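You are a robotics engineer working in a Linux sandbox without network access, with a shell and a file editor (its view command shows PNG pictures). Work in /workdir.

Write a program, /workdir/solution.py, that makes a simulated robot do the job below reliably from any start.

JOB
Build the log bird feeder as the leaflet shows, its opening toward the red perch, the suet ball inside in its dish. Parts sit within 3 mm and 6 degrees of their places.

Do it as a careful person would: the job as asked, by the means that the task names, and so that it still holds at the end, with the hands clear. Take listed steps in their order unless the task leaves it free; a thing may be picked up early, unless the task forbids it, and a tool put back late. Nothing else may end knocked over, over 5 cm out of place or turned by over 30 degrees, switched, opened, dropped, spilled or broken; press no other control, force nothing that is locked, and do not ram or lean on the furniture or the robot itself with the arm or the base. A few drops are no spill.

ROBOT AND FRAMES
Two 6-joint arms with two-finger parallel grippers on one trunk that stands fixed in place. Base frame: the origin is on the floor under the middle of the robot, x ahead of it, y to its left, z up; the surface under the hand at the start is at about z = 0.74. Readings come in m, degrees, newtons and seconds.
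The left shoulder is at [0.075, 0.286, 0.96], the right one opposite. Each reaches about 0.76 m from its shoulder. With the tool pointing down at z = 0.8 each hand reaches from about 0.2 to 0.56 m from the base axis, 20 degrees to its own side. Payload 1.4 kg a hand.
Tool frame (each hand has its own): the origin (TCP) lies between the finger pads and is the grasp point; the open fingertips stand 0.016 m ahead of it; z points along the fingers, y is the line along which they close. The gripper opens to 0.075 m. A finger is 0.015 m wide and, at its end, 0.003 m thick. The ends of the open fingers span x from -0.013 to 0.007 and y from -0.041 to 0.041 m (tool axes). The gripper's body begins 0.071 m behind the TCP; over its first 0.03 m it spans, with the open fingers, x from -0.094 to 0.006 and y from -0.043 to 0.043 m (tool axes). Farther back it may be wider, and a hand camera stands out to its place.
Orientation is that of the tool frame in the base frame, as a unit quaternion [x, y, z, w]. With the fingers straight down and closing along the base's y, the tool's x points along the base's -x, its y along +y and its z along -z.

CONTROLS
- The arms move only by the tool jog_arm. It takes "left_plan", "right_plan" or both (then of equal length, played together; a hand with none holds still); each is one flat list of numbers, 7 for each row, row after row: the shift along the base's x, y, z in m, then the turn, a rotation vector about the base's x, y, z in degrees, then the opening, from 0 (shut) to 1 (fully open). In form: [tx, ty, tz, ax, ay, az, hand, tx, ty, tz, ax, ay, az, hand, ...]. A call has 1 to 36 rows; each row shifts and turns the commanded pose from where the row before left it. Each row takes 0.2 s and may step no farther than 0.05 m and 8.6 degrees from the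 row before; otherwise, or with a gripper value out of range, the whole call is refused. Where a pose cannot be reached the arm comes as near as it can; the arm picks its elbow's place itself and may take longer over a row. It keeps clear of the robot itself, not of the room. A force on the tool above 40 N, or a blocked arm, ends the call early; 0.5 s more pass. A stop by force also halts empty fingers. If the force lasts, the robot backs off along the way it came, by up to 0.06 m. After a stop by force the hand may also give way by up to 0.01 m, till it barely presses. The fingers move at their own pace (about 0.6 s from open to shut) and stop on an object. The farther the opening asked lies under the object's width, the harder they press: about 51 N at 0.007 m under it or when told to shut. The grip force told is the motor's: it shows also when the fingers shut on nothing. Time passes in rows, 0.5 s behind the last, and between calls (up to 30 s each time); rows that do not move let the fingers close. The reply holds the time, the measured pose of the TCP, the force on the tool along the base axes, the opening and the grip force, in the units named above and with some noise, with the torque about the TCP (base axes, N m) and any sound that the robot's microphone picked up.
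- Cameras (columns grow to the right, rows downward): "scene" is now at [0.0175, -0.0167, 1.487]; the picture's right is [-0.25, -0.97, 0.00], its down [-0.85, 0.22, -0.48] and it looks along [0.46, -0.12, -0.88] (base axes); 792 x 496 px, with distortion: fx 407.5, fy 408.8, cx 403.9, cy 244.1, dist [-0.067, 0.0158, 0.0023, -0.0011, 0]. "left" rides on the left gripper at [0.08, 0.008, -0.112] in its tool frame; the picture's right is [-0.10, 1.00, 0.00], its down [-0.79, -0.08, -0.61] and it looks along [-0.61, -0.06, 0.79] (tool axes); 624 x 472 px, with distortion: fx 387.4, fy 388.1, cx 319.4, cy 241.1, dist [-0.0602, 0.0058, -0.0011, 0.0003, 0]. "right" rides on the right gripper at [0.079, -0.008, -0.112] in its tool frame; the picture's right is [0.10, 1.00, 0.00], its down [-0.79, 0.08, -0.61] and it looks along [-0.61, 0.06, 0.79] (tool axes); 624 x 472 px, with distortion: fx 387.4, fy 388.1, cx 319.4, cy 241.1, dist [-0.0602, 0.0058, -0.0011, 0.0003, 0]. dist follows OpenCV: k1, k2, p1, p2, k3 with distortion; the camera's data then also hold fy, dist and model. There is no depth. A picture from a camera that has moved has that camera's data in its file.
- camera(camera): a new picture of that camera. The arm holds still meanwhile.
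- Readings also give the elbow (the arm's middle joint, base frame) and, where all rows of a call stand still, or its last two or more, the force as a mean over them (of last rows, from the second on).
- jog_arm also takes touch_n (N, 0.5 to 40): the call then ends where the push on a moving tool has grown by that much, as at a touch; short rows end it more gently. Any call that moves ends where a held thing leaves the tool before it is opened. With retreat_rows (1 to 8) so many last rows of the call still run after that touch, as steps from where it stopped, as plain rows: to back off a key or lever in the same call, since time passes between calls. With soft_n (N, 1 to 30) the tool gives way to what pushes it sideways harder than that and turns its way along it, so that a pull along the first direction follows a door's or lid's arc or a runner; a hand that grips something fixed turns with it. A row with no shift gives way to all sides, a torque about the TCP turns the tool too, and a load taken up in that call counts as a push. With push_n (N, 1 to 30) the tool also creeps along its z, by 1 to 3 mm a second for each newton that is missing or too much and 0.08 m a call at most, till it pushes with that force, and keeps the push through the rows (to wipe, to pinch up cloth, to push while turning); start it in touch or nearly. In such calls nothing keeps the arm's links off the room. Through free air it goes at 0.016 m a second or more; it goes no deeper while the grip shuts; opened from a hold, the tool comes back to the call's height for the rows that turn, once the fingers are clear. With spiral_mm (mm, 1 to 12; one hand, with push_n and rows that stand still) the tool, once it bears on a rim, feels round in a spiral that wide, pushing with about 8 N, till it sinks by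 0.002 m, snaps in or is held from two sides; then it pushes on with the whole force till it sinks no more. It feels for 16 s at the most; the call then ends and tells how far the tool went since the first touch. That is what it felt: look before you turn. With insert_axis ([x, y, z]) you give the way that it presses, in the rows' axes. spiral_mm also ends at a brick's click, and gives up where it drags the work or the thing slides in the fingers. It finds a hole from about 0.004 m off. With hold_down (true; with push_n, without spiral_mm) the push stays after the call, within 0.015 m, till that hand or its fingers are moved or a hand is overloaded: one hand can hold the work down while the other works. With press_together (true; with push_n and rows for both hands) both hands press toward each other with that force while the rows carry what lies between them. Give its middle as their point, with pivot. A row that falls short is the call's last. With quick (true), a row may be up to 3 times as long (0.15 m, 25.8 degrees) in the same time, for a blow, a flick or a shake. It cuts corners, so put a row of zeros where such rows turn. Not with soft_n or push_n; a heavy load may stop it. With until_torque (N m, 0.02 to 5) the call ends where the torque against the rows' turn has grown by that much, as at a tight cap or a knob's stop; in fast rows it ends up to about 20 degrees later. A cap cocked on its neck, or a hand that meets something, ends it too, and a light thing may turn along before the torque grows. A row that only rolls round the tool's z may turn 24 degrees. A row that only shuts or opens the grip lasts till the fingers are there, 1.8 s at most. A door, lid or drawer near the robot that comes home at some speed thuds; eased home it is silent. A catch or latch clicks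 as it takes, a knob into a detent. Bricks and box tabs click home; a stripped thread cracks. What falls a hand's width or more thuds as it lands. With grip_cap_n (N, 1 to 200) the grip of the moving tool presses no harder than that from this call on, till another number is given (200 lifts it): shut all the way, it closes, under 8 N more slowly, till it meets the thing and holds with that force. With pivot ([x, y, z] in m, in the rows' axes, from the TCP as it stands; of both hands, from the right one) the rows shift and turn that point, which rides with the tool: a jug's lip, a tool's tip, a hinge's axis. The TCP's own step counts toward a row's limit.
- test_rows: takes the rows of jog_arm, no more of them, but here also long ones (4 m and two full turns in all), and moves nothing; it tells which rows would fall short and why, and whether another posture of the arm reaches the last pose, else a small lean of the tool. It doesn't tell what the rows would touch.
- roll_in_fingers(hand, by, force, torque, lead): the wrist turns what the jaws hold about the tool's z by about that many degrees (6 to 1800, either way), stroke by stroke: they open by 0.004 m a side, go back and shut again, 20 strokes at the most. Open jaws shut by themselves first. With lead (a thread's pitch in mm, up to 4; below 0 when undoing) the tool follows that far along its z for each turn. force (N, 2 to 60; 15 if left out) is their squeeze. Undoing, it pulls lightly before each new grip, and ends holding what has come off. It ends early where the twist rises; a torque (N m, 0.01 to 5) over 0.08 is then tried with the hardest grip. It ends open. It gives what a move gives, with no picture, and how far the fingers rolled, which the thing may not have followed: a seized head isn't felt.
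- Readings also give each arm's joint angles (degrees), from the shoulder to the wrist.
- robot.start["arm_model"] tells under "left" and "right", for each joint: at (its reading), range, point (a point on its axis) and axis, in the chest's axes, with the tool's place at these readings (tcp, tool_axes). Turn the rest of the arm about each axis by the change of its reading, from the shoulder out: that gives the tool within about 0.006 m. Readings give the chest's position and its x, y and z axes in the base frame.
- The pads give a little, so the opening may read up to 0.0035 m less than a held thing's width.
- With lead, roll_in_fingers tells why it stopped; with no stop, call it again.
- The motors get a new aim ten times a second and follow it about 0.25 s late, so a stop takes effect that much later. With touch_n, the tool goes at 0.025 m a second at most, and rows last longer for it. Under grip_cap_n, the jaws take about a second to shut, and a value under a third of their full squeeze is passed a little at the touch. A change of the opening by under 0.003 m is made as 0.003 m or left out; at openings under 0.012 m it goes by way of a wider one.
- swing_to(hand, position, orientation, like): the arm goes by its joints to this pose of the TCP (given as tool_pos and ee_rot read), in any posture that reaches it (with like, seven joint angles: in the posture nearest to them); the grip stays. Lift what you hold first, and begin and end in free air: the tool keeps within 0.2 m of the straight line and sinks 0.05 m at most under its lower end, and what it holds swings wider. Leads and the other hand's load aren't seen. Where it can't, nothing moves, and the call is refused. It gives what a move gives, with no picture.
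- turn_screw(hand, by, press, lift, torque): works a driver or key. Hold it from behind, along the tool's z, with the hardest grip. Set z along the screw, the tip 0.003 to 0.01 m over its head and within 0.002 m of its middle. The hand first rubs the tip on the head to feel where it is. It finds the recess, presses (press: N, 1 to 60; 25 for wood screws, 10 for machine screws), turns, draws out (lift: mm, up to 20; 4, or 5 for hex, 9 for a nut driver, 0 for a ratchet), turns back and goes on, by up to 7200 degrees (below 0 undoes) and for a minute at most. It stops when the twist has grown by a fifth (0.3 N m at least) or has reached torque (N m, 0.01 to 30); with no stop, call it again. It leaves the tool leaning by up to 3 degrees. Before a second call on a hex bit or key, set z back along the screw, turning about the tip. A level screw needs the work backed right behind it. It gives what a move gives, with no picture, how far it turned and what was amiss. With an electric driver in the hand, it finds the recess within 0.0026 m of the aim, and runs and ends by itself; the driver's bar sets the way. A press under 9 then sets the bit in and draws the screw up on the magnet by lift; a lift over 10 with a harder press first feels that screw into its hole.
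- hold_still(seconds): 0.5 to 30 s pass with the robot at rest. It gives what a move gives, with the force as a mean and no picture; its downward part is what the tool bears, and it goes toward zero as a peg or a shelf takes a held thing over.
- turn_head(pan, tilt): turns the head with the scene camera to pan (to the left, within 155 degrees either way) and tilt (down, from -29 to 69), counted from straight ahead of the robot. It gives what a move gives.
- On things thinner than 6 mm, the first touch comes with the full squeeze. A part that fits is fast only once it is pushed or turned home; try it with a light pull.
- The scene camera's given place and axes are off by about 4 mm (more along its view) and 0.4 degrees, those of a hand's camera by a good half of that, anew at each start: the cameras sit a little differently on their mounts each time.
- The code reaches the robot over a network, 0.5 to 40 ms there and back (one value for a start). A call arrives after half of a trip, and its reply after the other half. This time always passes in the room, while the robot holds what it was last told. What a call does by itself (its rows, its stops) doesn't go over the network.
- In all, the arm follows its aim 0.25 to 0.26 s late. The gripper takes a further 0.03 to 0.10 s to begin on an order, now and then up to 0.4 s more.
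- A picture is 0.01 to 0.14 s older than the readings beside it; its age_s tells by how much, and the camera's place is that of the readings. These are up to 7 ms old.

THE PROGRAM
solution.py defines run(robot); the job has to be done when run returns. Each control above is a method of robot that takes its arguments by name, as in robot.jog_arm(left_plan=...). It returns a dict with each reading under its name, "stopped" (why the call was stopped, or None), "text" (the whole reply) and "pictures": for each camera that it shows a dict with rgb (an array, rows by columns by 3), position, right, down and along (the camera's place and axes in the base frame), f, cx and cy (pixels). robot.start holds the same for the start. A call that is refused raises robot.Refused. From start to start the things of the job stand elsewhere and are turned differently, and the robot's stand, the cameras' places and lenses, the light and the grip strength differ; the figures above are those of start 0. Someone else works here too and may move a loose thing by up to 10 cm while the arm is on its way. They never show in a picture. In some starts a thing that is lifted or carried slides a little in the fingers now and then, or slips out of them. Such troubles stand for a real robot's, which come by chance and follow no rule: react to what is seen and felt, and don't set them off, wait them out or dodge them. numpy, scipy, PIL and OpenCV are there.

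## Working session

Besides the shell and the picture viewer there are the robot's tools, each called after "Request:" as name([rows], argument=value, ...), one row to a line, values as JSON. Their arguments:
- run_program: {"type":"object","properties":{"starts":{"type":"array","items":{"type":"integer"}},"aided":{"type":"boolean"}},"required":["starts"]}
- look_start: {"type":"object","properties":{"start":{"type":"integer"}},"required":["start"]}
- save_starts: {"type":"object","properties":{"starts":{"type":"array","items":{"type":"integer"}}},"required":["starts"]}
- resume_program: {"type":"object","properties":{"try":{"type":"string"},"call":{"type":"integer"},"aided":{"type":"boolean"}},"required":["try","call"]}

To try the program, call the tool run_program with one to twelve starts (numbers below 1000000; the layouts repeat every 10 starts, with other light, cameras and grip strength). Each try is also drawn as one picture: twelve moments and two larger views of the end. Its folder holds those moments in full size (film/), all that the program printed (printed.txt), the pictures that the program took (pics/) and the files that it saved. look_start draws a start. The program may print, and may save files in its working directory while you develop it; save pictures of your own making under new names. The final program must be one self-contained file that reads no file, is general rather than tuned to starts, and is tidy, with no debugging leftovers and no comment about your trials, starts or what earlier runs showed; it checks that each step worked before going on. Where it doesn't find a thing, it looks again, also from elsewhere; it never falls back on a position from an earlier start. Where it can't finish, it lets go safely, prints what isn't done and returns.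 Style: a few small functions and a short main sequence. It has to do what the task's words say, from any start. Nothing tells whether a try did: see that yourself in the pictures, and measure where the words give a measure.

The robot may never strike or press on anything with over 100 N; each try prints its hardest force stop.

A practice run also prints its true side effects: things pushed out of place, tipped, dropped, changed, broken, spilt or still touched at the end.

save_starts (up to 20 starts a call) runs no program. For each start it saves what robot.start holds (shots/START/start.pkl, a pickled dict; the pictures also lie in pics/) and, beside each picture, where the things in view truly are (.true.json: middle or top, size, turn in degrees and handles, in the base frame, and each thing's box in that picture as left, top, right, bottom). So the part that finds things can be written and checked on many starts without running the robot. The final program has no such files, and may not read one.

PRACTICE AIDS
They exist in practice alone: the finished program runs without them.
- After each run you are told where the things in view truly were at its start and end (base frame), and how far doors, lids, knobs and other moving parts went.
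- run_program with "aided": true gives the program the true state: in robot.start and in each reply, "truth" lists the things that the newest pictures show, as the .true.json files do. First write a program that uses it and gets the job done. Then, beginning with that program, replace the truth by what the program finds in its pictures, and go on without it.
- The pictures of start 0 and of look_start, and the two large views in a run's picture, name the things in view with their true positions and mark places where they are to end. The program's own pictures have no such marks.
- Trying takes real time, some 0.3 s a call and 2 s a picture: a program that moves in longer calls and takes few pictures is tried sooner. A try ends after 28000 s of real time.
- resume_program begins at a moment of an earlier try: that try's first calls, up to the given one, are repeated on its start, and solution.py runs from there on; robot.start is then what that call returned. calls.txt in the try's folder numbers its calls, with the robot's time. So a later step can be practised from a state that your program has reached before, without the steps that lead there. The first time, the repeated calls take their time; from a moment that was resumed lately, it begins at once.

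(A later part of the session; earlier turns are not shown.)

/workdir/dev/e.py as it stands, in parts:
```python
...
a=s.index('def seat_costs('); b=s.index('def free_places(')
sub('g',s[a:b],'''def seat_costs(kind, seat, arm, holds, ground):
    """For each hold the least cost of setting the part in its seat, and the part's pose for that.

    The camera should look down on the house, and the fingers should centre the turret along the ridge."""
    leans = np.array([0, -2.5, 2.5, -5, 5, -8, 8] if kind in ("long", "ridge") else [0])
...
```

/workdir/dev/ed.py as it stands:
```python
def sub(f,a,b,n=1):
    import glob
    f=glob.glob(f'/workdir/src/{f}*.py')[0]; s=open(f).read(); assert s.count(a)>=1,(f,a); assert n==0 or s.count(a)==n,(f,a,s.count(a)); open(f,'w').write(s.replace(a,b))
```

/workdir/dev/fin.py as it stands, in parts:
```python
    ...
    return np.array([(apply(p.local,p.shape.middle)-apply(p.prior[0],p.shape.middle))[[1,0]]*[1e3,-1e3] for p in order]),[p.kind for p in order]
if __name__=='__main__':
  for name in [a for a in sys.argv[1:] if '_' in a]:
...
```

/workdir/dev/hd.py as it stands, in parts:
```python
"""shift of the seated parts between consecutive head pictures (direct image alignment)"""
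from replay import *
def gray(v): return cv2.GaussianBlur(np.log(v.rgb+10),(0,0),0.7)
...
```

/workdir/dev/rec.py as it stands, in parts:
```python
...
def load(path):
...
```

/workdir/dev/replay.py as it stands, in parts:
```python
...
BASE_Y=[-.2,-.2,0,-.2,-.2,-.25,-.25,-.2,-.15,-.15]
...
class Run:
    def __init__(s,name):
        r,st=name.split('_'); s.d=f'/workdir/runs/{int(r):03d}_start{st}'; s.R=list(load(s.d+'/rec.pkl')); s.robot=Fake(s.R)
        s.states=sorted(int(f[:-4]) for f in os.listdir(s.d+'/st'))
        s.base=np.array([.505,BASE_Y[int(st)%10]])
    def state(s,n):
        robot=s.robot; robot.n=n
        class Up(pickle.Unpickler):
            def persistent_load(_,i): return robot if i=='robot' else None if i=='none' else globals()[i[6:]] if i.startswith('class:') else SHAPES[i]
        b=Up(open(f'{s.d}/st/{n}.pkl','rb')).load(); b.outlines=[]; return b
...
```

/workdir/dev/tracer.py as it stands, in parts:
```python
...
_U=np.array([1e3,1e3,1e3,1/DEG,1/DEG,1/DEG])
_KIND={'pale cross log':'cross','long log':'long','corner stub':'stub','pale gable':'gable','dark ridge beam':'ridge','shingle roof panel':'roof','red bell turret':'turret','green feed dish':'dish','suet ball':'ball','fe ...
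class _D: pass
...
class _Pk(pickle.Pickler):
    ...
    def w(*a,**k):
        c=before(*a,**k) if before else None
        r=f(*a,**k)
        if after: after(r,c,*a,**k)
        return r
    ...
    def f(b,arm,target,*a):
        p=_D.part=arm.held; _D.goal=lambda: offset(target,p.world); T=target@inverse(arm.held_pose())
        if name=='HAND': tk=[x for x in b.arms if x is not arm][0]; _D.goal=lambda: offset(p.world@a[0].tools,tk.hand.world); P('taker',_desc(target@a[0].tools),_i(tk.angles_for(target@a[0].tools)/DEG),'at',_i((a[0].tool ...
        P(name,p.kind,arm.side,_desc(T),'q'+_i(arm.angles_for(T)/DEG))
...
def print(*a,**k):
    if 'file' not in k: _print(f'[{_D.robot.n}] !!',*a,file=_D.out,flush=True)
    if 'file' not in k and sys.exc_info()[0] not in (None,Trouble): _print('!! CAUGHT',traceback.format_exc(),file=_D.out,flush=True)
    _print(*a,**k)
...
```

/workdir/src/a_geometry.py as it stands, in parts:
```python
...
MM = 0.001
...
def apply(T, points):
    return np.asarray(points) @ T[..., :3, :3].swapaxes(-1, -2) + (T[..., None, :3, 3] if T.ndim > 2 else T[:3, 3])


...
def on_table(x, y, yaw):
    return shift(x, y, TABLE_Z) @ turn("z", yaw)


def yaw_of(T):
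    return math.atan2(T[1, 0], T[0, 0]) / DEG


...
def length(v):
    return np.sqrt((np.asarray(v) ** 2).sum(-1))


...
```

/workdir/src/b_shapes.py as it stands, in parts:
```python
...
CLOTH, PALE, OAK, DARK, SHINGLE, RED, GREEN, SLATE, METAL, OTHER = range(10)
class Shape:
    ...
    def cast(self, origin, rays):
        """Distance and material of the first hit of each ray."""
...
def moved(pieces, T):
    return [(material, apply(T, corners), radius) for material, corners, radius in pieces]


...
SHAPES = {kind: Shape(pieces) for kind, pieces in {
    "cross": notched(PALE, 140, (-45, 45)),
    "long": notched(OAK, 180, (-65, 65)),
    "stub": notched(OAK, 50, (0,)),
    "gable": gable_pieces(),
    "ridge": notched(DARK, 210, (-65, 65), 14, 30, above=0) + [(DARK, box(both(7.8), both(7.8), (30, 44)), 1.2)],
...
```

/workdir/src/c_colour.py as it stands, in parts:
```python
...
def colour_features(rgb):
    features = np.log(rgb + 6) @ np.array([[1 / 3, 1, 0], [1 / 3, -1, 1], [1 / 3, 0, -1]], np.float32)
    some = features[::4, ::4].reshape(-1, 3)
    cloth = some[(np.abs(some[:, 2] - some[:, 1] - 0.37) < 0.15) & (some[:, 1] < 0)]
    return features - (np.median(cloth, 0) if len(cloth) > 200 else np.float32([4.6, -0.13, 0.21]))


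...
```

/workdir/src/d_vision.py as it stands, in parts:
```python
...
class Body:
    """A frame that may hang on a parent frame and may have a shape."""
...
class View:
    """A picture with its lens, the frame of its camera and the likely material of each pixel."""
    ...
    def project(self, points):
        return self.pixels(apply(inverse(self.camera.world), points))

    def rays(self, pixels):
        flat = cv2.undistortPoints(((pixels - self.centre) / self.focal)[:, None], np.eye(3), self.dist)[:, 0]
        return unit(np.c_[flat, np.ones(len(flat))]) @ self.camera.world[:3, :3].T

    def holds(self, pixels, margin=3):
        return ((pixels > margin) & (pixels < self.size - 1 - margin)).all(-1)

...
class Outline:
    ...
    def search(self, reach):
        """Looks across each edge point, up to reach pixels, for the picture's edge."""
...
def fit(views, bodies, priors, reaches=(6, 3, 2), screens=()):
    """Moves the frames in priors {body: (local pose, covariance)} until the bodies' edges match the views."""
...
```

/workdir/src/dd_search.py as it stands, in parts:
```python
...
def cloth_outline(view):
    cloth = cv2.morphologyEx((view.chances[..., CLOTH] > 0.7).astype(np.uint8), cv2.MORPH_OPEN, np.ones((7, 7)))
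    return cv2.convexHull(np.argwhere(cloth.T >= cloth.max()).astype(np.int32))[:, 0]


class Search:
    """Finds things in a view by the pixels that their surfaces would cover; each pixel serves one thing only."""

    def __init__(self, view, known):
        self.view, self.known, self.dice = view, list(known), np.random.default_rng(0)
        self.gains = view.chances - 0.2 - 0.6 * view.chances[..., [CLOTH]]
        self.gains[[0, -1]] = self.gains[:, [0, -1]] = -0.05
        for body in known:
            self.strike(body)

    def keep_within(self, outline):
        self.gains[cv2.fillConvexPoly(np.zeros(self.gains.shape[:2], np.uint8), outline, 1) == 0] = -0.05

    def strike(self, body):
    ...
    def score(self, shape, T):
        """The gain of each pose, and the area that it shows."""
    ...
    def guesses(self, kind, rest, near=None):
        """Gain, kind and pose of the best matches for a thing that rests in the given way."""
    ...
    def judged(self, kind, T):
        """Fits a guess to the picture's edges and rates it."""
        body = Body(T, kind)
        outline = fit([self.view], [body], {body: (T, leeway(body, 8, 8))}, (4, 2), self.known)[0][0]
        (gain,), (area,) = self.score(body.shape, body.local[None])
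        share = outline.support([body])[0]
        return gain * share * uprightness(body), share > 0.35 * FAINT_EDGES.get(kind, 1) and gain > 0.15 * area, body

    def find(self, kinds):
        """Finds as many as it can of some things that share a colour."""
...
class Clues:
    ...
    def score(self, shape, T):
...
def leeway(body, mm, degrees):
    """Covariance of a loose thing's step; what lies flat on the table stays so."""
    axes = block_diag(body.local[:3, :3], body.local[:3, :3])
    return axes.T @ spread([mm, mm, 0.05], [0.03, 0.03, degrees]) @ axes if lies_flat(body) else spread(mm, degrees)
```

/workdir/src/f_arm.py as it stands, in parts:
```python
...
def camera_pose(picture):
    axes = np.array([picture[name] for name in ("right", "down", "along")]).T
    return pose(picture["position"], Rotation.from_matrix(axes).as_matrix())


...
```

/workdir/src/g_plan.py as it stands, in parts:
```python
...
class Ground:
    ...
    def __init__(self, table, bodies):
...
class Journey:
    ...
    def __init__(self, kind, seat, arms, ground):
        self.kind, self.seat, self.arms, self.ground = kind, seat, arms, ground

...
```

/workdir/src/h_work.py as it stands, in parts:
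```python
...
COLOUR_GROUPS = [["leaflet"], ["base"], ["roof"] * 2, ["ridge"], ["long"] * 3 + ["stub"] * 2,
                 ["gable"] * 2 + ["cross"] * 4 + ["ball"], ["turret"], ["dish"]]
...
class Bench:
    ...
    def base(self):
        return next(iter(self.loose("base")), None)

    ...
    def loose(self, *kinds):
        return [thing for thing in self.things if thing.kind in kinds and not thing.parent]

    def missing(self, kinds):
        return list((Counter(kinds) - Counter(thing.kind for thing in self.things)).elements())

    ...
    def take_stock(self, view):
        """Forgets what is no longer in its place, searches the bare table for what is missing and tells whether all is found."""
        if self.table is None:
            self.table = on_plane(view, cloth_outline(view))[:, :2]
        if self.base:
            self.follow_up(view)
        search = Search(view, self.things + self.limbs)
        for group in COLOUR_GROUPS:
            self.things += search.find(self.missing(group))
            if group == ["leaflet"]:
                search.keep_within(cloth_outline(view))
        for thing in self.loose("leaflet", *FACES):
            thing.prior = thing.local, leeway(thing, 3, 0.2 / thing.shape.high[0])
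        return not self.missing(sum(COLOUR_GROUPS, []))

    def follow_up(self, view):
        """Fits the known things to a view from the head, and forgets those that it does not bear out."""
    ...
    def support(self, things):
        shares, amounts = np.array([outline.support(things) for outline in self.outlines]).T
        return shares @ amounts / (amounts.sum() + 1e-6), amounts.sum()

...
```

View /workdir/view/a.png

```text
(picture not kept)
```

```bash
cd /workdir/dev; export OMP_NUM_THREADS=1; cat > bm.py <<'E'
"""shift of the base between consecutive head pictures, relative to the leaflet; and the program's base estimate"""
from hd import *
def base_moves(name):
    R=Run(name); ns=[x for x in R.states if R.R[x][0]=='camera' and R.R[x][1]['camera']=='scene']; P0=R.R[ns[0]][2]['pictures']['scene']; per={}
    for n in ns:
        p=R.R[n][2]['pictures']['scene']
        if length(np.subtract(p['along'],P0['along']))>.02: continue
        b=R.state(n); per[len(b.seated)]=(b,p)
    out=[]
    for k in range(0,17):
        if k not in per or k+1 not in per: continue
        (b0,p0),(b,p1)=per[k],per[k+1]; v0,v1=(View(p,Body(camera_pose(p))) for p in (p0,p1)); b.follow_up(v1)
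        px=np.mgrid[:v1.size[0],:v1.size[1]].T; house=[b.base,b.loose('leaflet')[0],*[b.seated[i] for i in sorted(b.seated)]]
        d,_,own=(a.reshape(px.shape[:2]) for a in v1.cast(v1.rays(px.reshape(-1,2).astype(float)),house))
        g0,g1=gray(v0),gray(v1); gy,gx=np.gradient((g0+g1)/2,axis=(0,1)); dt=g1-g0; dt-=cv2.GaussianBlur(dt,(0,0),3); gx=gx-cv2.GaussianBlur(gx,(0,0),3); gy=gy-cv2.GaussianBlur(gy,(0,0),3)
        new=cv2.dilate((own>=2).astype(np.uint8),np.ones((9,9)))>0
        def flow(ids):
            m=(cv2.dilate(np.isin(own,ids).astype(np.uint8),np.ones((5,5)))>0)&~new; A=np.c_[gx[m].ravel(),gy[m].ravel()]; y=-dt[m].ravel(); w=np.ones(len(y))
            for _ in range(5): s=np.linalg.lstsq(A*w[:,None],y*w,rcond=None)[0]; w=1/np.sqrt(1+((y-A@s)/.03)**2)
            return s
        c=b.base.middle; J=np.array([(v1.project(c+e)-v1.project(c)) for e in np.eye(3)[:2]*MM]).T
        out.append(np.linalg.solve(J,flow([0])-flow([1])))
    return np.array(out)
for name in sys.argv[1:]:
    o=base_moves(name); print(name,'sum',o.sum(0).round(1),'big',[(i,v.round(1).tolist()) for i,v in enumerate(o) if length(v)>.3],flush=True)
E
timeout 560 python bm.py 28_5002 27_4001 27_4007 27_4008 27_4002 28_5003
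```

```text
28_5002 sum [-0.1 -0.1] big []
27_4001 sum [-0.2  0.2] big []
27_4007 sum [-0.2  0.3] big []Traceback (most recent call last):
  File "/workdir/dev/bm.py", line 25, in <module>
    o=base_moves(name); print(name,'sum',o.sum(0).round(1),'big',[(i,v.round(1).tolist()) for i,v in enumerate(o) if length(v)>.3],flush=True)
  File "/workdir/dev/bm.py", line 13, in base_moves
    px=np.mgrid[:v1.size[0],:v1.size[1]].T; house=[b.base,b.loose('leaflet')[0],*[b.seated[i] for i in sorted(b.seated)]]
                                                          ~~~~~~~~~~~~~~~~~~^^^
IndexError: list index out of range
```

```bash
cd /workdir/dev; head -c 900 ../shots/0/pics/*scene*.true.json; echo; ls ../runs | sed 's/_start.*//' | uniq -c | tr '\n' ' '; grep -c "survey False" ../runs/02[4678]*/out.txt | grep -v ":0"; head -8 ../runs/027_start4008/out.txt | cut -c1-150; df -h /workdir | tail -1
```

```text
{"time_s": 0.0, "things": [{"name": "pale cross log", "centre": [0.647, -0.247, 0.756], "size": [0.14, 0.018, 0.032], "yaw": -61.0, "tilt": 0, "foot_top_z": [0.74, 0.772], "box": [406, 121, 453, 165]}, {"name": "pale cross log", "centre": [0.335, -0.08, 0.756], "size": [0.14, 0.018, 0.032], "yaw": 2.0, "tilt": 0, "foot_top_z": [0.74, 0.772], "box": [379, 241, 408, 312]}, {"name": "pale cross log", "centre": [0.389, 0.029, 0.756], "size": [0.14, 0.018, 0.032], "yaw": -17.0, "tilt": 0, "foot_top_z": [0.74, 0.772], "box": [323, 230, 343, 301]}, {"name": "pale cross log", "centre": [0.503, 0.221, 0.756], "size": [0.14, 0.018, 0.032], "yaw": 2.0, "tilt": 0, "foot_top_z": [0.74, 0.772], "box": [223, 206, 233, 264]}, {"name": "long log", "centre": [0.504, -0.393, 0.756], "size": [0.18, 0.018, 0.032], "yaw": 11.0, "tilt": 0, "foot_top_z": [0.74, 0.772], "box": [485, 144, 537, 213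]}, {"name": "lo
      1 002       1 003       1 004       1 005       1 006       1 007       1 008      10 009       1 010       2 011       3 012       1 013       1 014       3 015       4 016       8 017       4 018       4 019       1 020       1 021       1 022       1 023      12 024       4 025       8 026      12 027      12 028 ../runs/024_start1008/out.txt:1
../runs/024_start1015/out.txt:3
../runs/024_start1019/out.txt:3
../runs/026_start2000/out.txt:31
../runs/026_start3004/out.txt:3
../runs/027_start2000/out.txt:1
../runs/027_start4008/out.txt:63
../runs/028_start5000/out.txt:12
../runs/028_start5001/out.txt:3
../runs/028_start5003/out.txt:48
../runs/028_start5009/out.txt:1
../runs/028_start5019/out.txt:1
[3 18s] survey False 18 gone [] new 18
[5 26s] survey False 18 gone [] new []
[7 33s] survey False 18 gone [] new []
[14 44s] MOUNT right (1.9 -0.0 -1.5 0.2 0.1 0.1)
[16 48s]   look r sup.67 d(-9.6 4.5 2.1 -1.1 1.5 -5.6) F(4 -0 -2) 0.7
[18 51s]   look r sup.67 d(-1.5 2.2 -0.4 -0.2 -0.5 -0.1) F(-0 1 2) 0.3
[20 55s]   look r sup.66 d(-0.9 -1.9 2.5 0.5 0.1 -0.3) F(4 -1 -1) 0.2
[27 67s] MOUNT left (-1.4 1.9 -4.3 0.1 -0.0 -0.1)
/dev/vda        252G   21G   61G  26% /
```

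```bash
cd /workdir/dev; export OMP_NUM_THREADS=1; cat ../src/c_colour.py; grep -n "leaflet\|def base\|\"base\"" -A6 ../src/b_shapes.py | head -60; cat > a_.py <<'E'
from replay import *
ims=[]
for name in ['27_4008','28_5008','24_1008']:
    R=Run(name); n=[i for i in range(9) if R.R[i][0]=='camera'][0]; p=R.R[n][2]['pictures']['scene']; v=View(p,Body(camera_pose(p)))
    s=Search(v,[])
    for g,k,T in s.guesses('leaflet',np.eye(4)):
        r=s.judged(k,T); body=r[2]
        o=fit([v],[body],{body:(body.local,leeway(body,1,1))},(2,))[0][0]
        print(name,round(g,4),T[:2,3].round(3),round(yaw_of(T)),r[:2],body.local[:2,3].round(3),round(yaw_of(body.local)),o.support([body]),s.score(body.shape,body.local[None]))
    col=np.array([[0,160,0],[230,220,170],[200,120,50],[80,40,20],[150,110,80],[220,30,30],[0,255,100],[120,120,140],[20,20,20],[255,255,255],[255,0,255],[0,0,255]])
    ims.append(np.hstack([p['rgb'],v.chances@col[:v.chances.shape[2]]]))
cv2.imwrite('../view/a.png',np.vstack(ims[:2]).astype(np.uint8)[...,::-1])
E
python a_.py
```

```text
# ---------------------------------------------------------------- colours

# Brightness, red against green and green against blue, as logarithms and relative to the cloth:
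# material, weight, mean, standard deviations, correlations.
COLOURS = [
    (CLOTH, 3, (-0.1, 0, 0), (0.45, 0.05, 0.06), (0, 0, 0)),
    (PALE, 1, (0.4, 0.24, 0.06), (0.4, 0.05, 0.1), (0, -0.5, 0)),
    (OAK, 1, (-0.15, 0.48, 0.32), (0.45, 0.07, 0.13), (0, 0, 0.4)),
    (DARK, 1, (-0.85, 0.63, 0.22), (0.45, 0.09, 0.13), (-0.3, -0.3, 0.5)),
    (SHINGLE, 1, (-0.15, 0.37, 0.04), (0.35, 0.05, 0.08), (0, 0, 0.3)),
    (RED, 1, (-0.5, 1.1, 0.03), (0.4, 0.18, 0.12), (0, 0, 0)),
    (GREEN, 1, (-0.6, -0.36, 0.2), (0.5, 0.1, 0.1), (0, 0, 0)),
    (SLATE, 1, (-0.3, 0.17, -0.17), (0.4, 0.05, 0.07), (0, 0, 0.5)),
    (METAL, 1, (-0.9, 0.17, -0.1), (0.45, 0.09, 0.11), (0, 0, 0.4)),
    (OTHER, 1, (0, 0.2, 0), (1, 0.4, 0.4), (0, 0, 0)),
]


def colour_features(rgb):
    features = np.log(rgb + 6) @ np.array([[1 / 3, 1, 0], [1 / 3, -1, 1], [1 / 3, 0, -1]], np.float32)
    some = features[::4, ::4].reshape(-1, 3)
    cloth = some[(np.abs(some[:, 2] - some[:, 1] - 0.37) < 0.15) & (some[:, 1] < 0)]
    return features - (np.median(cloth, 0) if len(cloth) > 200 else np.float32([4.6, -0.13, 0.21]))


def material_chances(rgb):
    features = colour_features(rgb)
    chances = np.full((OTHER + 1, *rgb.shape[:2]), 1e-9, np.float32)
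    for material, weight, mean, deviation, (ab, ac, bc) in COLOURS:
        root = np.linalg.cholesky(np.array([[1, ab, ac], [ab, 1, bc], [ac, bc, 1]]) * np.outer(deviation, deviation))
        whiten = np.linalg.inv(root)
        squares = cv2.transform(cv2.transform(features, np.c_[whiten, -whiten @ mean]) ** 2, np.ones((1, 3)))
        chances[material] += np.float32(weight / np.linalg.det(root)) / np.square(np.square(1 + squares / 5))
    chances[PALE] += (chances[SLATE] + chances[CLOTH]) * 9 * (rgb[..., 0] > 235)
    return (chances / chances.sum(0)).transpose(1, 2, 0)
132:def base_pieces():
133-    sill = notched(OAK, 180, (-65, 65), height=25, below=0)
134-    bar = moved([(RED, circle(3, -35, sides=10) + circle(3, 35, sides=10), 0)], shift(0, -75, 42.1) @ turn("y", 90))
135-    legs = [(RED, circle(3, 22, x, -75, 10) + circle(3, 38, x, -75, 10), 0) for x in (-40, 40)]
136-    return ([(SLATE, box(both(220), both(170), (0, 22)), 3)] + tube(OAK, 28.9, 33.2, (22, 28)) + bar + legs
137-            + moved(sill, shift(0, 45, 22)) + moved(sill, shift(0, -45, 22)))
138-
--
164:    "base": base_pieces(),
165:    "leaflet": moved([(PALE, box(both(420), (0, 3), (0, 297)), 0)], turn("x", -30)),
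166-    "finger": finger_pieces(),
167-    "palm": palm_pieces(),
168-    "wrist": [(METAL, box((-35, 100), both(66), (-108, 35)), 0)],
169-    "forearm": [(METAL, box((-35, 0), both(90), (-35, 80)) + box([270], both(70), (25, 95)), 0)],
170-}.items()}
27_4008 0.0212 [ 0.02 -0.58] -74 (np.float64(0.0011922881780386748), np.False_) [ 0.02 -0.58] -73 (np.float64(0.058060452198855264), np.float64(74.6687987834945)) (array([0.02]), array([0.11]))
27_4008 0.0205 [ 0.17 -0.56] 85 (np.float64(0.0008415132610159881), np.False_) [ 0.17 -0.56] 85 (np.float64(0.04060372083518105), np.float64(73.96040147105963)) (array([0.02]), array([0.11]))
27_4008 0.0204 [ 0.02 -0.57] -69 (np.float64(0.0015199591704363202), np.False_) [ 0.02 -0.57] -69 (np.float64(0.12113511855653245), np.float64(77.28995579484142)) (array([0.02]), array([0.1]))
28_5008 0.0515 [ 0.72 -0.15] -86 (np.float64(0.022555970310126246), np.True_) [ 0.72 -0.15] -91 (np.float64(0.47548016435016893), np.float64(92.10831106261426)) (array([0.05]), array([0.15]))
28_5008 0.0493 [ 0.75 -0.14] -97 (np.float64(0.010988449926845563), np.True_) [ 0.73 -0.14] -94 (np.float64(0.2613552587246918), np.float64(92.00251203785363)) (array([0.04]), array([0.15]))
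28_5008 0.0463 [ 0.75 -0.17] -89 (np.float64(0.0103961655155128), np.True_) [ 0.73 -0.16] -88 (np.float64(0.25781757492822605), np.float64(91.32579709450484)) (array([0.04]), array([0.15]))
24_1008 0.0472 [ 0.72 -0.16] -84 (np.float64(0.015208181996278925), np.True_) [ 0.72 -0.15] -90 (np.float64(0.40797738902711644), np.float64(97.07208383970405)) (array([0.04]), array([0.15]))
24_1008 0.044 [ 0.74 -0.16] -90 (np.float64(0.015106695787224404), np.True_) [ 0.73 -0.15] -90 (np.float64(0.3682902400003194), np.float64(97.01750162293129)) (array([0.04]), array([0.15]))
24_1008 0.0429 [ 0.73 -0.15] -90 (np.float64(0.01845180882868925), np.True_) [ 0.72 -0.15] -90 (np.float64(0.4373519389417126), np.float64(97.08523585605835)) (array([0.04]), array([0.15]))
```

View /workdir/view/a.png

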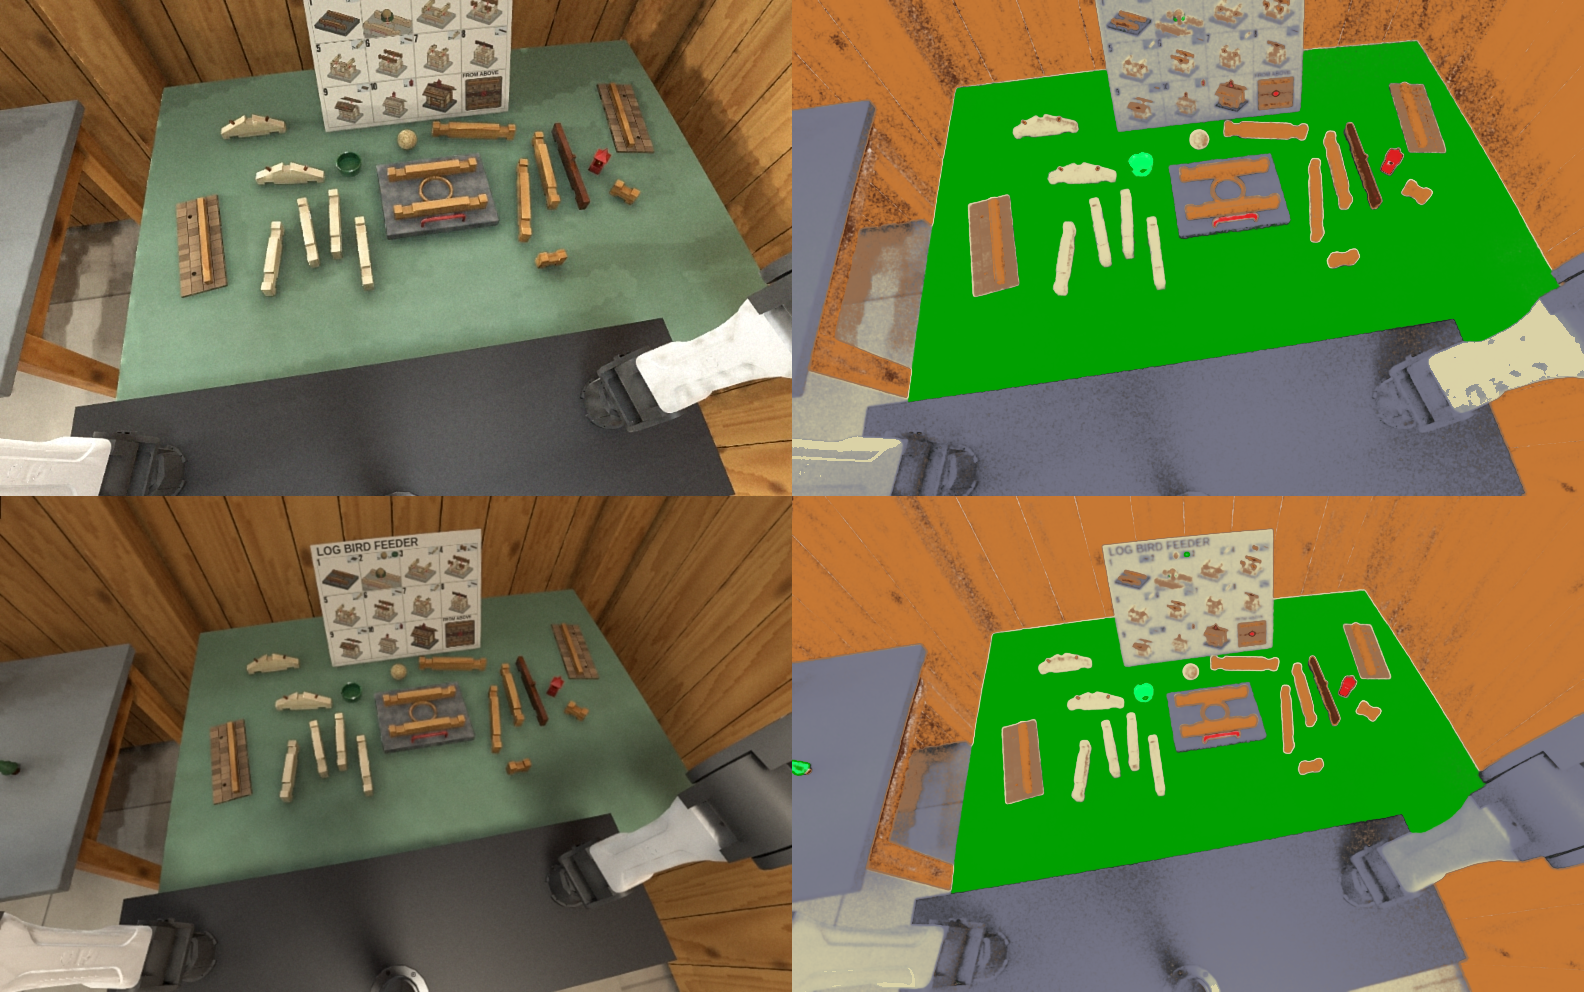

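```bash
cd /workdir/dev; export OMP_NUM_THREADS=1; sed -n 1,75p ../src/b_shapes.py; grep -n "OTHER" ../src/*.py
```

```text
# ---------------------------------------------------------------- shapes

CLOTH, PALE, OAK, DARK, SHINGLE, RED, GREEN, SLATE, METAL, OTHER = range(10)


class Shape:
    """A union of convex pieces (material, corners in mm, edge radius in mm), with points along its edges.

    Hollow edges get a radius below zero."""

    def __init__(self, pieces):
        hulls = [ConvexHull(np.array(corners, float) * MM) for _, corners, _ in pieces]
        planes = [np.unique(h.equations.round(6), axis=0) for h in hulls]
        self.planes = np.vstack(planes)
        self.first_plane = np.cumsum([0] + [len(p) for p in planes[:-1]])
        self.materials = np.array([p[0] for p in pieces])
        corners = np.vstack([h.points for h in hulls])
        self.low, self.high = corners.min(0), corners.max(0)
        self.middle = (self.low + self.high) / 2
        rows = np.vstack([self.edge_rows(h, p[0], p[2] * MM) for h, p in zip(hulls, pieces)])
        self.points, self.along, self.face_a, self.face_b = (rows[:, i:i + 3] for i in (0, 3, 6, 9))
        self.spacing, self.radius, self.material, self.fellows = rows[:, 12], rows[:, 13], rows[:, 14].astype(int), rows[:, 15]
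        self.corners = corners[ConvexHull(corners).vertices]
        self.sprinkle(hulls)

    def sprinkle(self, hulls, count=150):
        """Spreads spots evenly over the surface."""
        dice = np.random.default_rng(0)
        triangles = np.vstack([h.points[h.simplices] for h in hulls])
        normals = np.vstack([h.equations[:, :3] for h in hulls])
        materials = np.repeat(self.materials, [len(h.simplices) for h in hulls])
        areas = length(np.cross(triangles[:, 1] - triangles[:, 0], triangles[:, 2] - triangles[:, 0])) / 2
        faces = dice.choice(len(areas), 2000, p=areas / areas.sum())
        points = (dice.dirichlet(np.ones(3), len(faces))[..., None] * triangles[faces]).sum(1)
        room = 1.0 * (self.gaps(points + normals[faces] * 0.2 * MM).min(1) > 0)
        self.spot_area, chosen = areas.sum() * room.mean() / count, []
        for _ in range(count):
            chosen.append(room.argmax())
            room = np.minimum(room, length(points - points[chosen[-1]]))
        self.spots, self.spot_normals, self.spot_materials = points[chosen], normals[faces[chosen]], materials[faces[chosen]]

    def edge_rows(self, hull, material, radius):
        rows = []
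        for face, neighbours in enumerate(hull.neighbors):
            for k, other in enumerate(neighbours):
                a, b = hull.equations[[face, other], :3]
                if other < face or a @ b > 0.9999:
                    continue
                p, q = hull.points[np.delete(hull.simplices[face], k)]
                size = length(q - p)
                count = max(1, round(size / (2.5 * MM if size < 0.035 else 4 * MM)))
                rows += [np.r_[p + (q - p) * (i + 0.5) / count, (q - p) / size, a, b, size / count, radius, material, count]
                         for i in range(count)]
        rows = np.array(rows)
        beside = unit(rows[:, 6:9] - rows[:, 9:12]) * 0.2 * MM
        same = self.materials == material
        beyond = (rows[:, 6:9] + rows[:, 9:12]) * 0.2 * MM
        on_a, on_b, on_both = (self.gaps(rows[:, :3] + step)[:, same].min(1) < 0 for step in (beside, -beside, beyond))
        hollow = on_both & (on_a != on_b) & (radius > MM)
        rows[on_a, 6:9] *= -1
        rows[on_b, 9:12] *= -1
        rows[hollow, 13] = -0.1 * MM
        return rows[hollow | ~(on_a | on_b)]

    def gaps(self, points):
        """How far each point lies outside each piece."""
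        return np.maximum.reduceat(points @ self.planes[:, :3].T + self.planes[:, 3], self.first_plane, axis=1)

    def cast(self, origin, rays):
        """Distance and material of the first hit of each ray."""
        distance, material = np.full(len(rays), np.inf), np.zeros(len(rays), int)
        a, b = (self.low - origin) / (rays + 1e-12), (self.high - origin) / (rays + 1e-12)
        near = np.flatnonzero(np.minimum(a, b).max(1) < np.maximum(a, b).min(1))
        if len(near):
            slope = (rays[near] @ self.planes[:, :3].T).astype(np.float32) + 1e-12
../src/b_shapes.py:3:CLOTH, PALE, OAK, DARK, SHINGLE, RED, GREEN, SLATE, METAL, OTHER = range(10)
../src/c_colour.py:15:    (OTHER, 1, (0, 0.2, 0), (1, 0.4, 0.4), (0, 0, 0)),
../src/c_colour.py:28:    chances = np.full((OTHER + 1, *rgb.shape[:2]), 1e-9, np.float32)
../src/dd_search.py:105:        expected, chances = cv2.dilate(np.eye(OTHER + 1, dtype=np.uint8)[material], np.ones((3, 3))), view.chances[::2, ::2]
```

```bash
cd /workdir/dev; export OMP_NUM_THREADS=1; cat > lf.py <<'E'
from replay import *
import glob,itertools
if not os.path.exists('heads.pkl'):
    H={}
    for d in sorted(glob.glob('/workdir/runs/02[4678]_*')):
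        H[d.split('/')[-1]]=next(r[2]['pictures']['scene'] for r in itertools.islice(load(d+'/rec.pkl'),12) if r[0]=='camera')
    pickle.dump(H,open('heads.pkl','wb'))
H=pickle.load(open('heads.pkl','rb'))
for name,p in H.items():
    v=View(p,Body(camera_pose(p))); s=Search(v,[]); f=s.find(['leaflet']); lay=int(name[-1])
    T=on_table(.718,BASE_Y[lay]+(.113 if lay==2 else 0),-90); sh=SHAPES['leaflet']
    px=v.project(apply(T,sh.spots)); px=px[v.holds(px)].astype(int); F=colour_features(v.rgb)[px[:,1],px[:,0]]; F=F[F[:,0]>np.median(F[:,0])]
    g,a=Search(v,[]).score(sh,T[None])
    sup=f and fit([v],f,{f[0]:(f[0].local,leeway(f[0],1,1))},(2,))[0][0].support(f)[0]
    print(name[3:],f and ((f[0].local-T)[:2,3]*1e3).round(),'sup %.2f'%(sup or 0),'gain %.2f'%(g/a)[0],np.median(F,0).round(2))
E
python - <<'E'
from ed import sub
sub('b','SLATE, METAL, OTHER = range(10)','SLATE, METAL, PAPER, OTHER = range(11)')
sub('b','"leaflet": moved([(PALE,','"leaflet": moved([(PAPER,')
sub('c','''    return (chances / chances.sum(0)).transpose(1, 2, 0)''','''    chances /= chances.sum(0)
    chances[PAPER] = chances[PALE] + chances[SLATE] * (features[..., 0] > 0.1)
    return chances.transpose(1, 2, 0)''')
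E
timeout 560 python lf.py
```

```text
_start1000 [ 3. 14.] sup 0.36 gain 0.39 [ 0.56  0.22 -0.12]
_start1001 [-7. -5.] sup 0.52 gain 0.50 [ 0.6   0.22 -0.1 ]
_start1002 [ 5. 17.] sup 0.59 gain 0.35 [ 0.57  0.21 -0.11]
_start1003 [-22. -21.] sup 0.58 gain 0.41 [ 0.65  0.21 -0.12]
_start1004 [-18.  51.] sup 0.51 gain 0.36 [ 0.65  0.21 -0.12]
_start1005 [ -1. -20.] sup 0.50 gain 0.43 [ 0.66  0.22 -0.12]
_start1006 [  1. -32.] sup 0.51 gain 0.35 [ 0.52  0.22 -0.11]
_start1007 [-449.  598.] sup 0.30 gain 0.54 [ 0.52  0.23 -0.09]
_start1008 [ 6. -3.] sup 0.52 gain 0.47 [ 0.66  0.21 -0.12]
_start1009 [-1. -0.] sup 0.52 gain 0.54 [ 0.62  0.22 -0.12]
_start1015 [  8. -25.] sup 0.47 gain 0.30 [ 0.48  0.24 -0.09]
_start1019 [-9. -5.] sup 0.52 gain 0.46 [ 0.56  0.23 -0.11]
_start2000 [-1. 11.] sup 0.39 gain 0.50 [ 0.62  0.22 -0.12]
_start2006 [  7. -30.] sup 0.49 gain 0.32 [ 0.44  0.23 -0.08]
_start3001 [-1.  4.] sup 0.52 gain 0.54 [ 0.54  0.1  -0.17]
_start3002 [ 4. 13.] sup 0.54 gain 0.39 [ 0.61  0.21 -0.12]
_start3003 [-19. -29.] sup 0.52 gain 0.37 [ 0.51  0.21 -0.11]
_start3004 [-17.  53.] sup 0.54 gain 0.33 [ 0.56  0.22 -0.11]
_start3005 [ 19. -21.] sup 0.50 gain 0.30 [ 0.6   0.23 -0.1 ]
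_start3007 [-5.  2.] sup 0.60 gain 0.52 [ 0.59  0.23 -0.1 ]
_start2000 [-2. 10.] sup 0.37 gain 0.50 [ 0.62  0.22 -0.12]
_start4000 [ 2. 15.] sup 0.51 gain 0.42 [ 0.65  0.22 -0.11]
_start4001 [-2. -5.] sup 0.52 gain 0.49 [ 0.6   0.23 -0.11]
_start4002 [3. 8.] sup 0.74 gain 0.45 [ 0.44  0.15 -0.22]
_start4003 [-14. -34.] sup 0.55 gain 0.39 [ 0.65  0.21 -0.11]
_start4004 [-12.  48.] sup 0.53 gain 0.38 [ 0.57  0.22 -0.12]
_start4005 [  8. -14.] sup 0.33 gain 0.38 [ 0.49  0.24 -0.09]
_start4006 [ -7. -27.] sup 0.57 gain 0.39 [ 0.54  0.23 -0.12]
_start4007 [ 5. -9.] sup 0.40 gain 0.40 [ 0.59  0.22 -0.12]
_start4008 [8. 4.] sup 0.68 gain 0.26 [ 0.47  0.21 -0.11]
_start4009 [2. 7.] sup 0.54 gain 0.50 [ 0.58  0.21 -0.11]
_start4010 [ 0. 12.] sup 0.69 gain 0.46 [ 0.61  0.21 -0.09]
_start5000 [-11.  22.] sup 0.56 gain 0.50 [ 0.65  0.21 -0.11]
_start5001 [ 5. -6.] sup 0.43 gain 0.45 [ 0.59  0.21 -0.11]
_start5002 [-4. -0.] sup 0.50 gain 0.56 [ 0.62  0.21 -0.1 ]
_start5003 [-27. -30.] sup 0.58 gain 0.30 [ 0.48  0.22 -0.1 ]
_start5004 [-10.  46.] sup 0.42 gain 0.38 [ 0.55  0.23 -0.1 ]
_start5005 [  9. -19.] sup 0.40 gain 0.40 [ 0.58  0.23 -0.1 ]
_start5006 [ 13. -34.] sup 0.50 gain 0.38 [ 0.59  0.21 -0.12]
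_start5007 [7. 1.] sup 0.58 gain 0.38 [ 0.56  0.23 -0.1 ]
_start5008 [6. 1.] sup 0.52 gain 0.47 [ 0.61  0.23 -0.1 ]
_start5009 [ 8. -3.] sup 0.41 gain 0.45 [ 0.58  0.22 -0.12]
_start5013 [-12. -29.] sup 0.54 gain 0.44 [ 0.65  0.22 -0.11]
_start5019 [ 9. -1.] sup 0.51 gain 0.46 [ 0.56  0.21 -0.1 ]
```

```bash
cd /workdir/dev; export OMP_NUM_THREADS=1; cat > a_.py <<'E'
from replay import *
H=pickle.load(open('heads.pkl','rb')); ims=[]
for name in ['024_start1007','027_start4008']:
    p=H[name]; v=View(p,Body(camera_pose(p))); s=Search(v,[])
    for g,k,T in s.guesses('leaflet',np.eye(4)): print(name,round(g,4),T[:2,3].round(3),round(yaw_of(T)))
    F=colour_features(v.rgb); print(np.median(F[250:300,10:50].reshape(-1,3),0))
    ims.append(np.hstack([p['rgb'],np.repeat(v.chances[...,[PAPER]]*255,3,2)]))
cv2.imwrite('../view/a.png',cv2.resize(np.vstack(ims[:2]).astype(np.uint8)[...,::-1],None,fx=.6,fy=.6))
E
python a_.py
```

```text
024_start1007 0.0901 [0.35 0.39] 14
024_start1007 0.0884 [0.34 0.39] 14
024_start1007 0.0828 [0.27 0.4 ] 6
[ 0.24  0.17 -0.19]
027_start4008 0.0619 [ 0.72 -0.15] -84
027_start4008 0.0573 [ 0.73 -0.14] -92
027_start4008 0.0571 [ 0.68 -0.12] -100
[-0.09  0.2  -0.15]
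```

View /workdir/view/a.png

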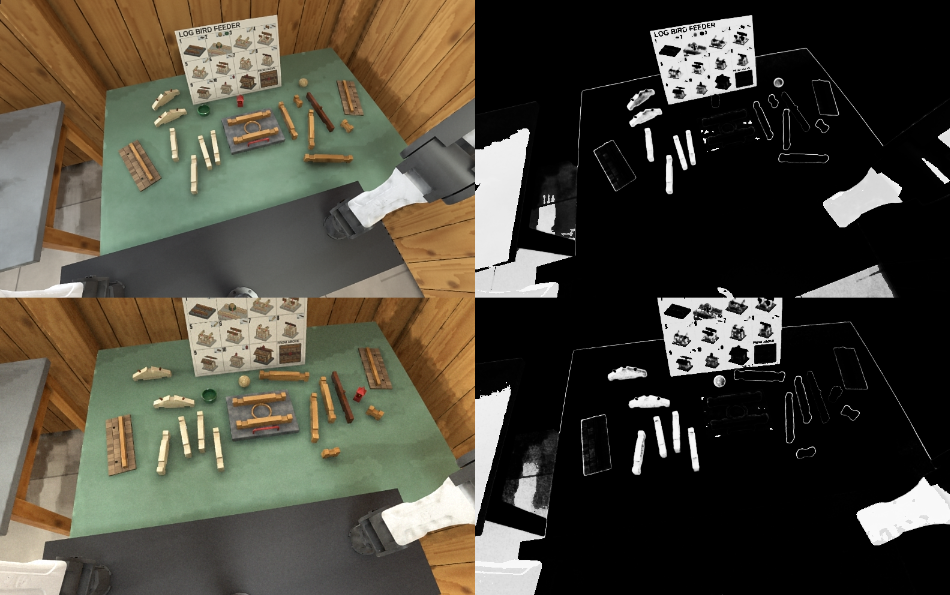

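```bash
cd /workdir/dev; export OMP_NUM_THREADS=1; python - <<'E'
from ed import sub
sub('c','(features[..., 0] > 0.1)','(features[..., 0] > 0.2)')
sub('dd','''    def __init__(self, view, known):
        self.view, self.known, self.dice = view, list(known), np.random.default_rng(0)''','''    def __init__(self, view, known):
        self.view, self.known, self.dice = view, list(known), np.random.default_rng(0)''')
sub('dd','''    def keep_within(self, outline):
        self.gains[cv2.fillConvexPoly(np.zeros(self.gains.shape[:2], np.uint8), outline, 1) == 0] = -0.05
''','''    def keep_to_table(self):
        """Ignores what shows beside the cloth; only the leaflet is tall enough to show above it."""
        table = cv2.fillConvexPoly(np.zeros(self.gains.shape[:2], np.uint8), cloth_outline(self.view), 1)
        paper = np.where(cv2.dilate(table, np.ones((130, 1)), anchor=(0, 0)), self.gains[..., PAPER], -0.05)
        self.gains[table == 0] = -0.05
        self.gains[..., PAPER] = paper
''')
sub('h','''        for group in COLOUR_GROUPS:
            self.things += search.find(self.missing(group))
            if group == ["leaflet"]:
                search.keep_within(cloth_outline(view))
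''','''        search.keep_to_table()
        for group in COLOUR_GROUPS:
            self.things += search.find(self.missing(group))
''')
E
sed -i 's/s=Search(v,\[\]); f=s.find/s=Search(v,[]); s.keep_to_table(); f=s.find/' lf.py; timeout 560 python lf.py | cut -c7-42 | paste - - -
```

```text
1000 [ 1. 22.] sup 0.37 gain 0.36 [ 	1001 [-7. -5.] sup 0.52 gain 0.46 [ 	1002 [ 5. 17.] sup 0.59 gain 0.32 [ 
1003 [-23. -20.] sup 0.59 gain 0.39 	1004 [-18.  51.] sup 0.51 gain 0.34 	1005 [ -1. -20.] sup 0.49 gain 0.42 
1006 [  1. -32.] sup 0.51 gain 0.35 	1007 [-5.  1.] sup 0.50 gain 0.53 [ 	1008 [ 6. -2.] sup 0.52 gain 0.43 [ 
1009 [-3. -0.] sup 0.52 gain 0.52 [ 	1015 [  8. -25.] sup 0.47 gain 0.30 	1019 [-9. -5.] sup 0.52 gain 0.45 [ 
2000 [-1. 12.] sup 0.35 gain 0.49 [ 	2006 [  7. -30.] sup 0.48 gain 0.31 	3001 [-2.  4.] sup 0.51 gain 0.52 [ 
3002 [ 4. 13.] sup 0.54 gain 0.36 [ 	3003 [-19. -29.] sup 0.52 gain 0.34 	3004 [-17.  53.] sup 0.54 gain 0.32 
3005 [ 19. -29.] sup 0.54 gain 0.30 	3007 [-5.  2.] sup 0.60 gain 0.51 [ 	2000 [-2.  9.] sup 0.37 gain 0.49 [ 
4000 [ 2. 15.] sup 0.65 gain 0.41 [ 	4001 [-2. -5.] sup 0.52 gain 0.47 [ 	4002 [3. 8.] sup 0.74 gain 0.42 [ 0.
4003 [-14. -34.] sup 0.56 gain 0.37 	4004 [-12.  48.] sup 0.53 gain 0.35 	4005 [  6. -17.] sup 0.36 gain 0.35 
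4006 [ -7. -27.] sup 0.57 gain 0.36 	4007 [ 5. -9.] sup 0.40 gain 0.39 [ 	4008 [8. 4.] sup 0.68 gain 0.25 [ 0.
4009 [2. 7.] sup 0.54 gain 0.48 [ 0.	4010 [ 0. 12.] sup 0.69 gain 0.46 [ 	5000 [-10.  22.] sup 0.56 gain 0.47 
5001 [ 6. -8.] sup 0.48 gain 0.42 [ 	5002 [-4. -0.] sup 0.50 gain 0.56 [ 	5003 [-27. -31.] sup 0.58 gain 0.30 
5004 [-10.  46.] sup 0.42 gain 0.36 	5005 [ 11. -21.] sup 0.41 gain 0.38 	5006 [ 13. -34.] sup 0.50 gain 0.35 
5007 [6. 2.] sup 0.56 gain 0.36 [ 0.	5008 [6. 1.] sup 0.52 gain 0.43 [ 0.	5009 [ 8. -3.] sup 0.41 gain 0.43 [ 
5013 [-12. -29.] sup 0.54 gain 0.43 	5019 [ 7. -1.] sup 0.52 gain 0.44 [ 	
```

```bash
cd /workdir/dev; export OMP_NUM_THREADS=1; cat > ocr.py <<'E'
"""reads the labelled true end positions from the end view in film.png"""
import numpy as np,cv2,sys,glob,functools
from PIL import Image,ImageDraw,ImageFont
F=ImageFont.load_default()
NAMES={'pale cross log':'cross','long log':'long','corner stub':'stub','pale gable':'gable','dark ridge beam':'ridge','shingle roof panel':'roof','red bell turret':'turret','feeder base':'base'}
BASE_Y=[-.2,-.2,0,-.2,-.2,-.25,-.25,-.2,-.15,-.15]
def draw(t):
    im=Image.new('L',(int(F.getlength(t))+1,12)); ImageDraw.Draw(im).text((0,0),t,font=F,fill=255); return np.float32(im)/255
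def read(d):
    a=np.float32(Image.open(d+'/film.png').convert('RGB'))[600:,:640]; Y=np.clip((np.minimum(a[...,0],a[...,1])-3*a[...,2])/255,0,1)*(np.abs(a[...,0]-a[...,1])<25); Y=np.pad(Y,((0,0),(0,150))); out=[]
    for name,kind in NAMES.items():
        r=cv2.matchTemplate(Y,draw(name+' 0.'),cv2.TM_CCOEFF_NORMED)
        for y,x in np.argwhere(r>.8):
            t=name+' 0.'
            def ext(opts):
                def sc(o):
                    m=draw(t+o); w0=int(F.getlength(t)); return (((m-Y[y:y+12,x:x+m.shape[1]])**2)[:,w0:-1]).mean()
                return t+min(opts,key=sc)
            for k in range(3):
                for _ in range(4): t=ext('0123456789')
                if k<2: t=ext([', 0.',', -0.'])
            out.append((kind,np.array([float(s) for s in t[len(name):].split(',')])))
    return out
NOM={'cross':[(505,65,789),(505,-65,789),(505,65,825),(505,-65,825)],'long':[(550,0,807),(550,0,843),(460,0,843)],'stub':[(460,65,807),(460,-65,807)],'gable':[(505,65,869),(505,-65,869)],'ridge':[(505,0,900)],'roof':[(560,0,882),(450,0,882)],'turret':[(505,0,941)],'base':[(505,0,763)]}
NUM={'cross':[2,3,7,8],'long':[4,9,10],'stub':[5,6],'gable':[11,12],'ridge':[13],'roof':[14,15],'turret':[16],'base':[-1]}
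def offsets(d):
    o={}
    for k,p in read(d):
        e=p*1e3-[0,BASE_Y[int(d[-1])]*1e3,0]-np.array(NOM[k]); i=np.abs(e).sum(1).argmin(); o[NUM[k][i]]=(k,e[i].round().astype(int))
    return dict(sorted(o.items()))
if __name__=='__main__':
    for r in sys.argv[1:]:
        for d in sorted(glob.glob(f'/workdir/runs/{int(r):03d}_*')): print(d.split('/')[-1][1:].replace('start',''),' '.join(f'{k[0]}{n}({e[0]},{e[1]}{",z%d"%e[2] if e[2] else ""})' for n,(k,e) in offsets(d).items()))
E
python ocr.py 27 28
```

```text
Still running in the background as job /tmp/bash_jobs.1000/d885ebd7eb81 (pid 6206).
```

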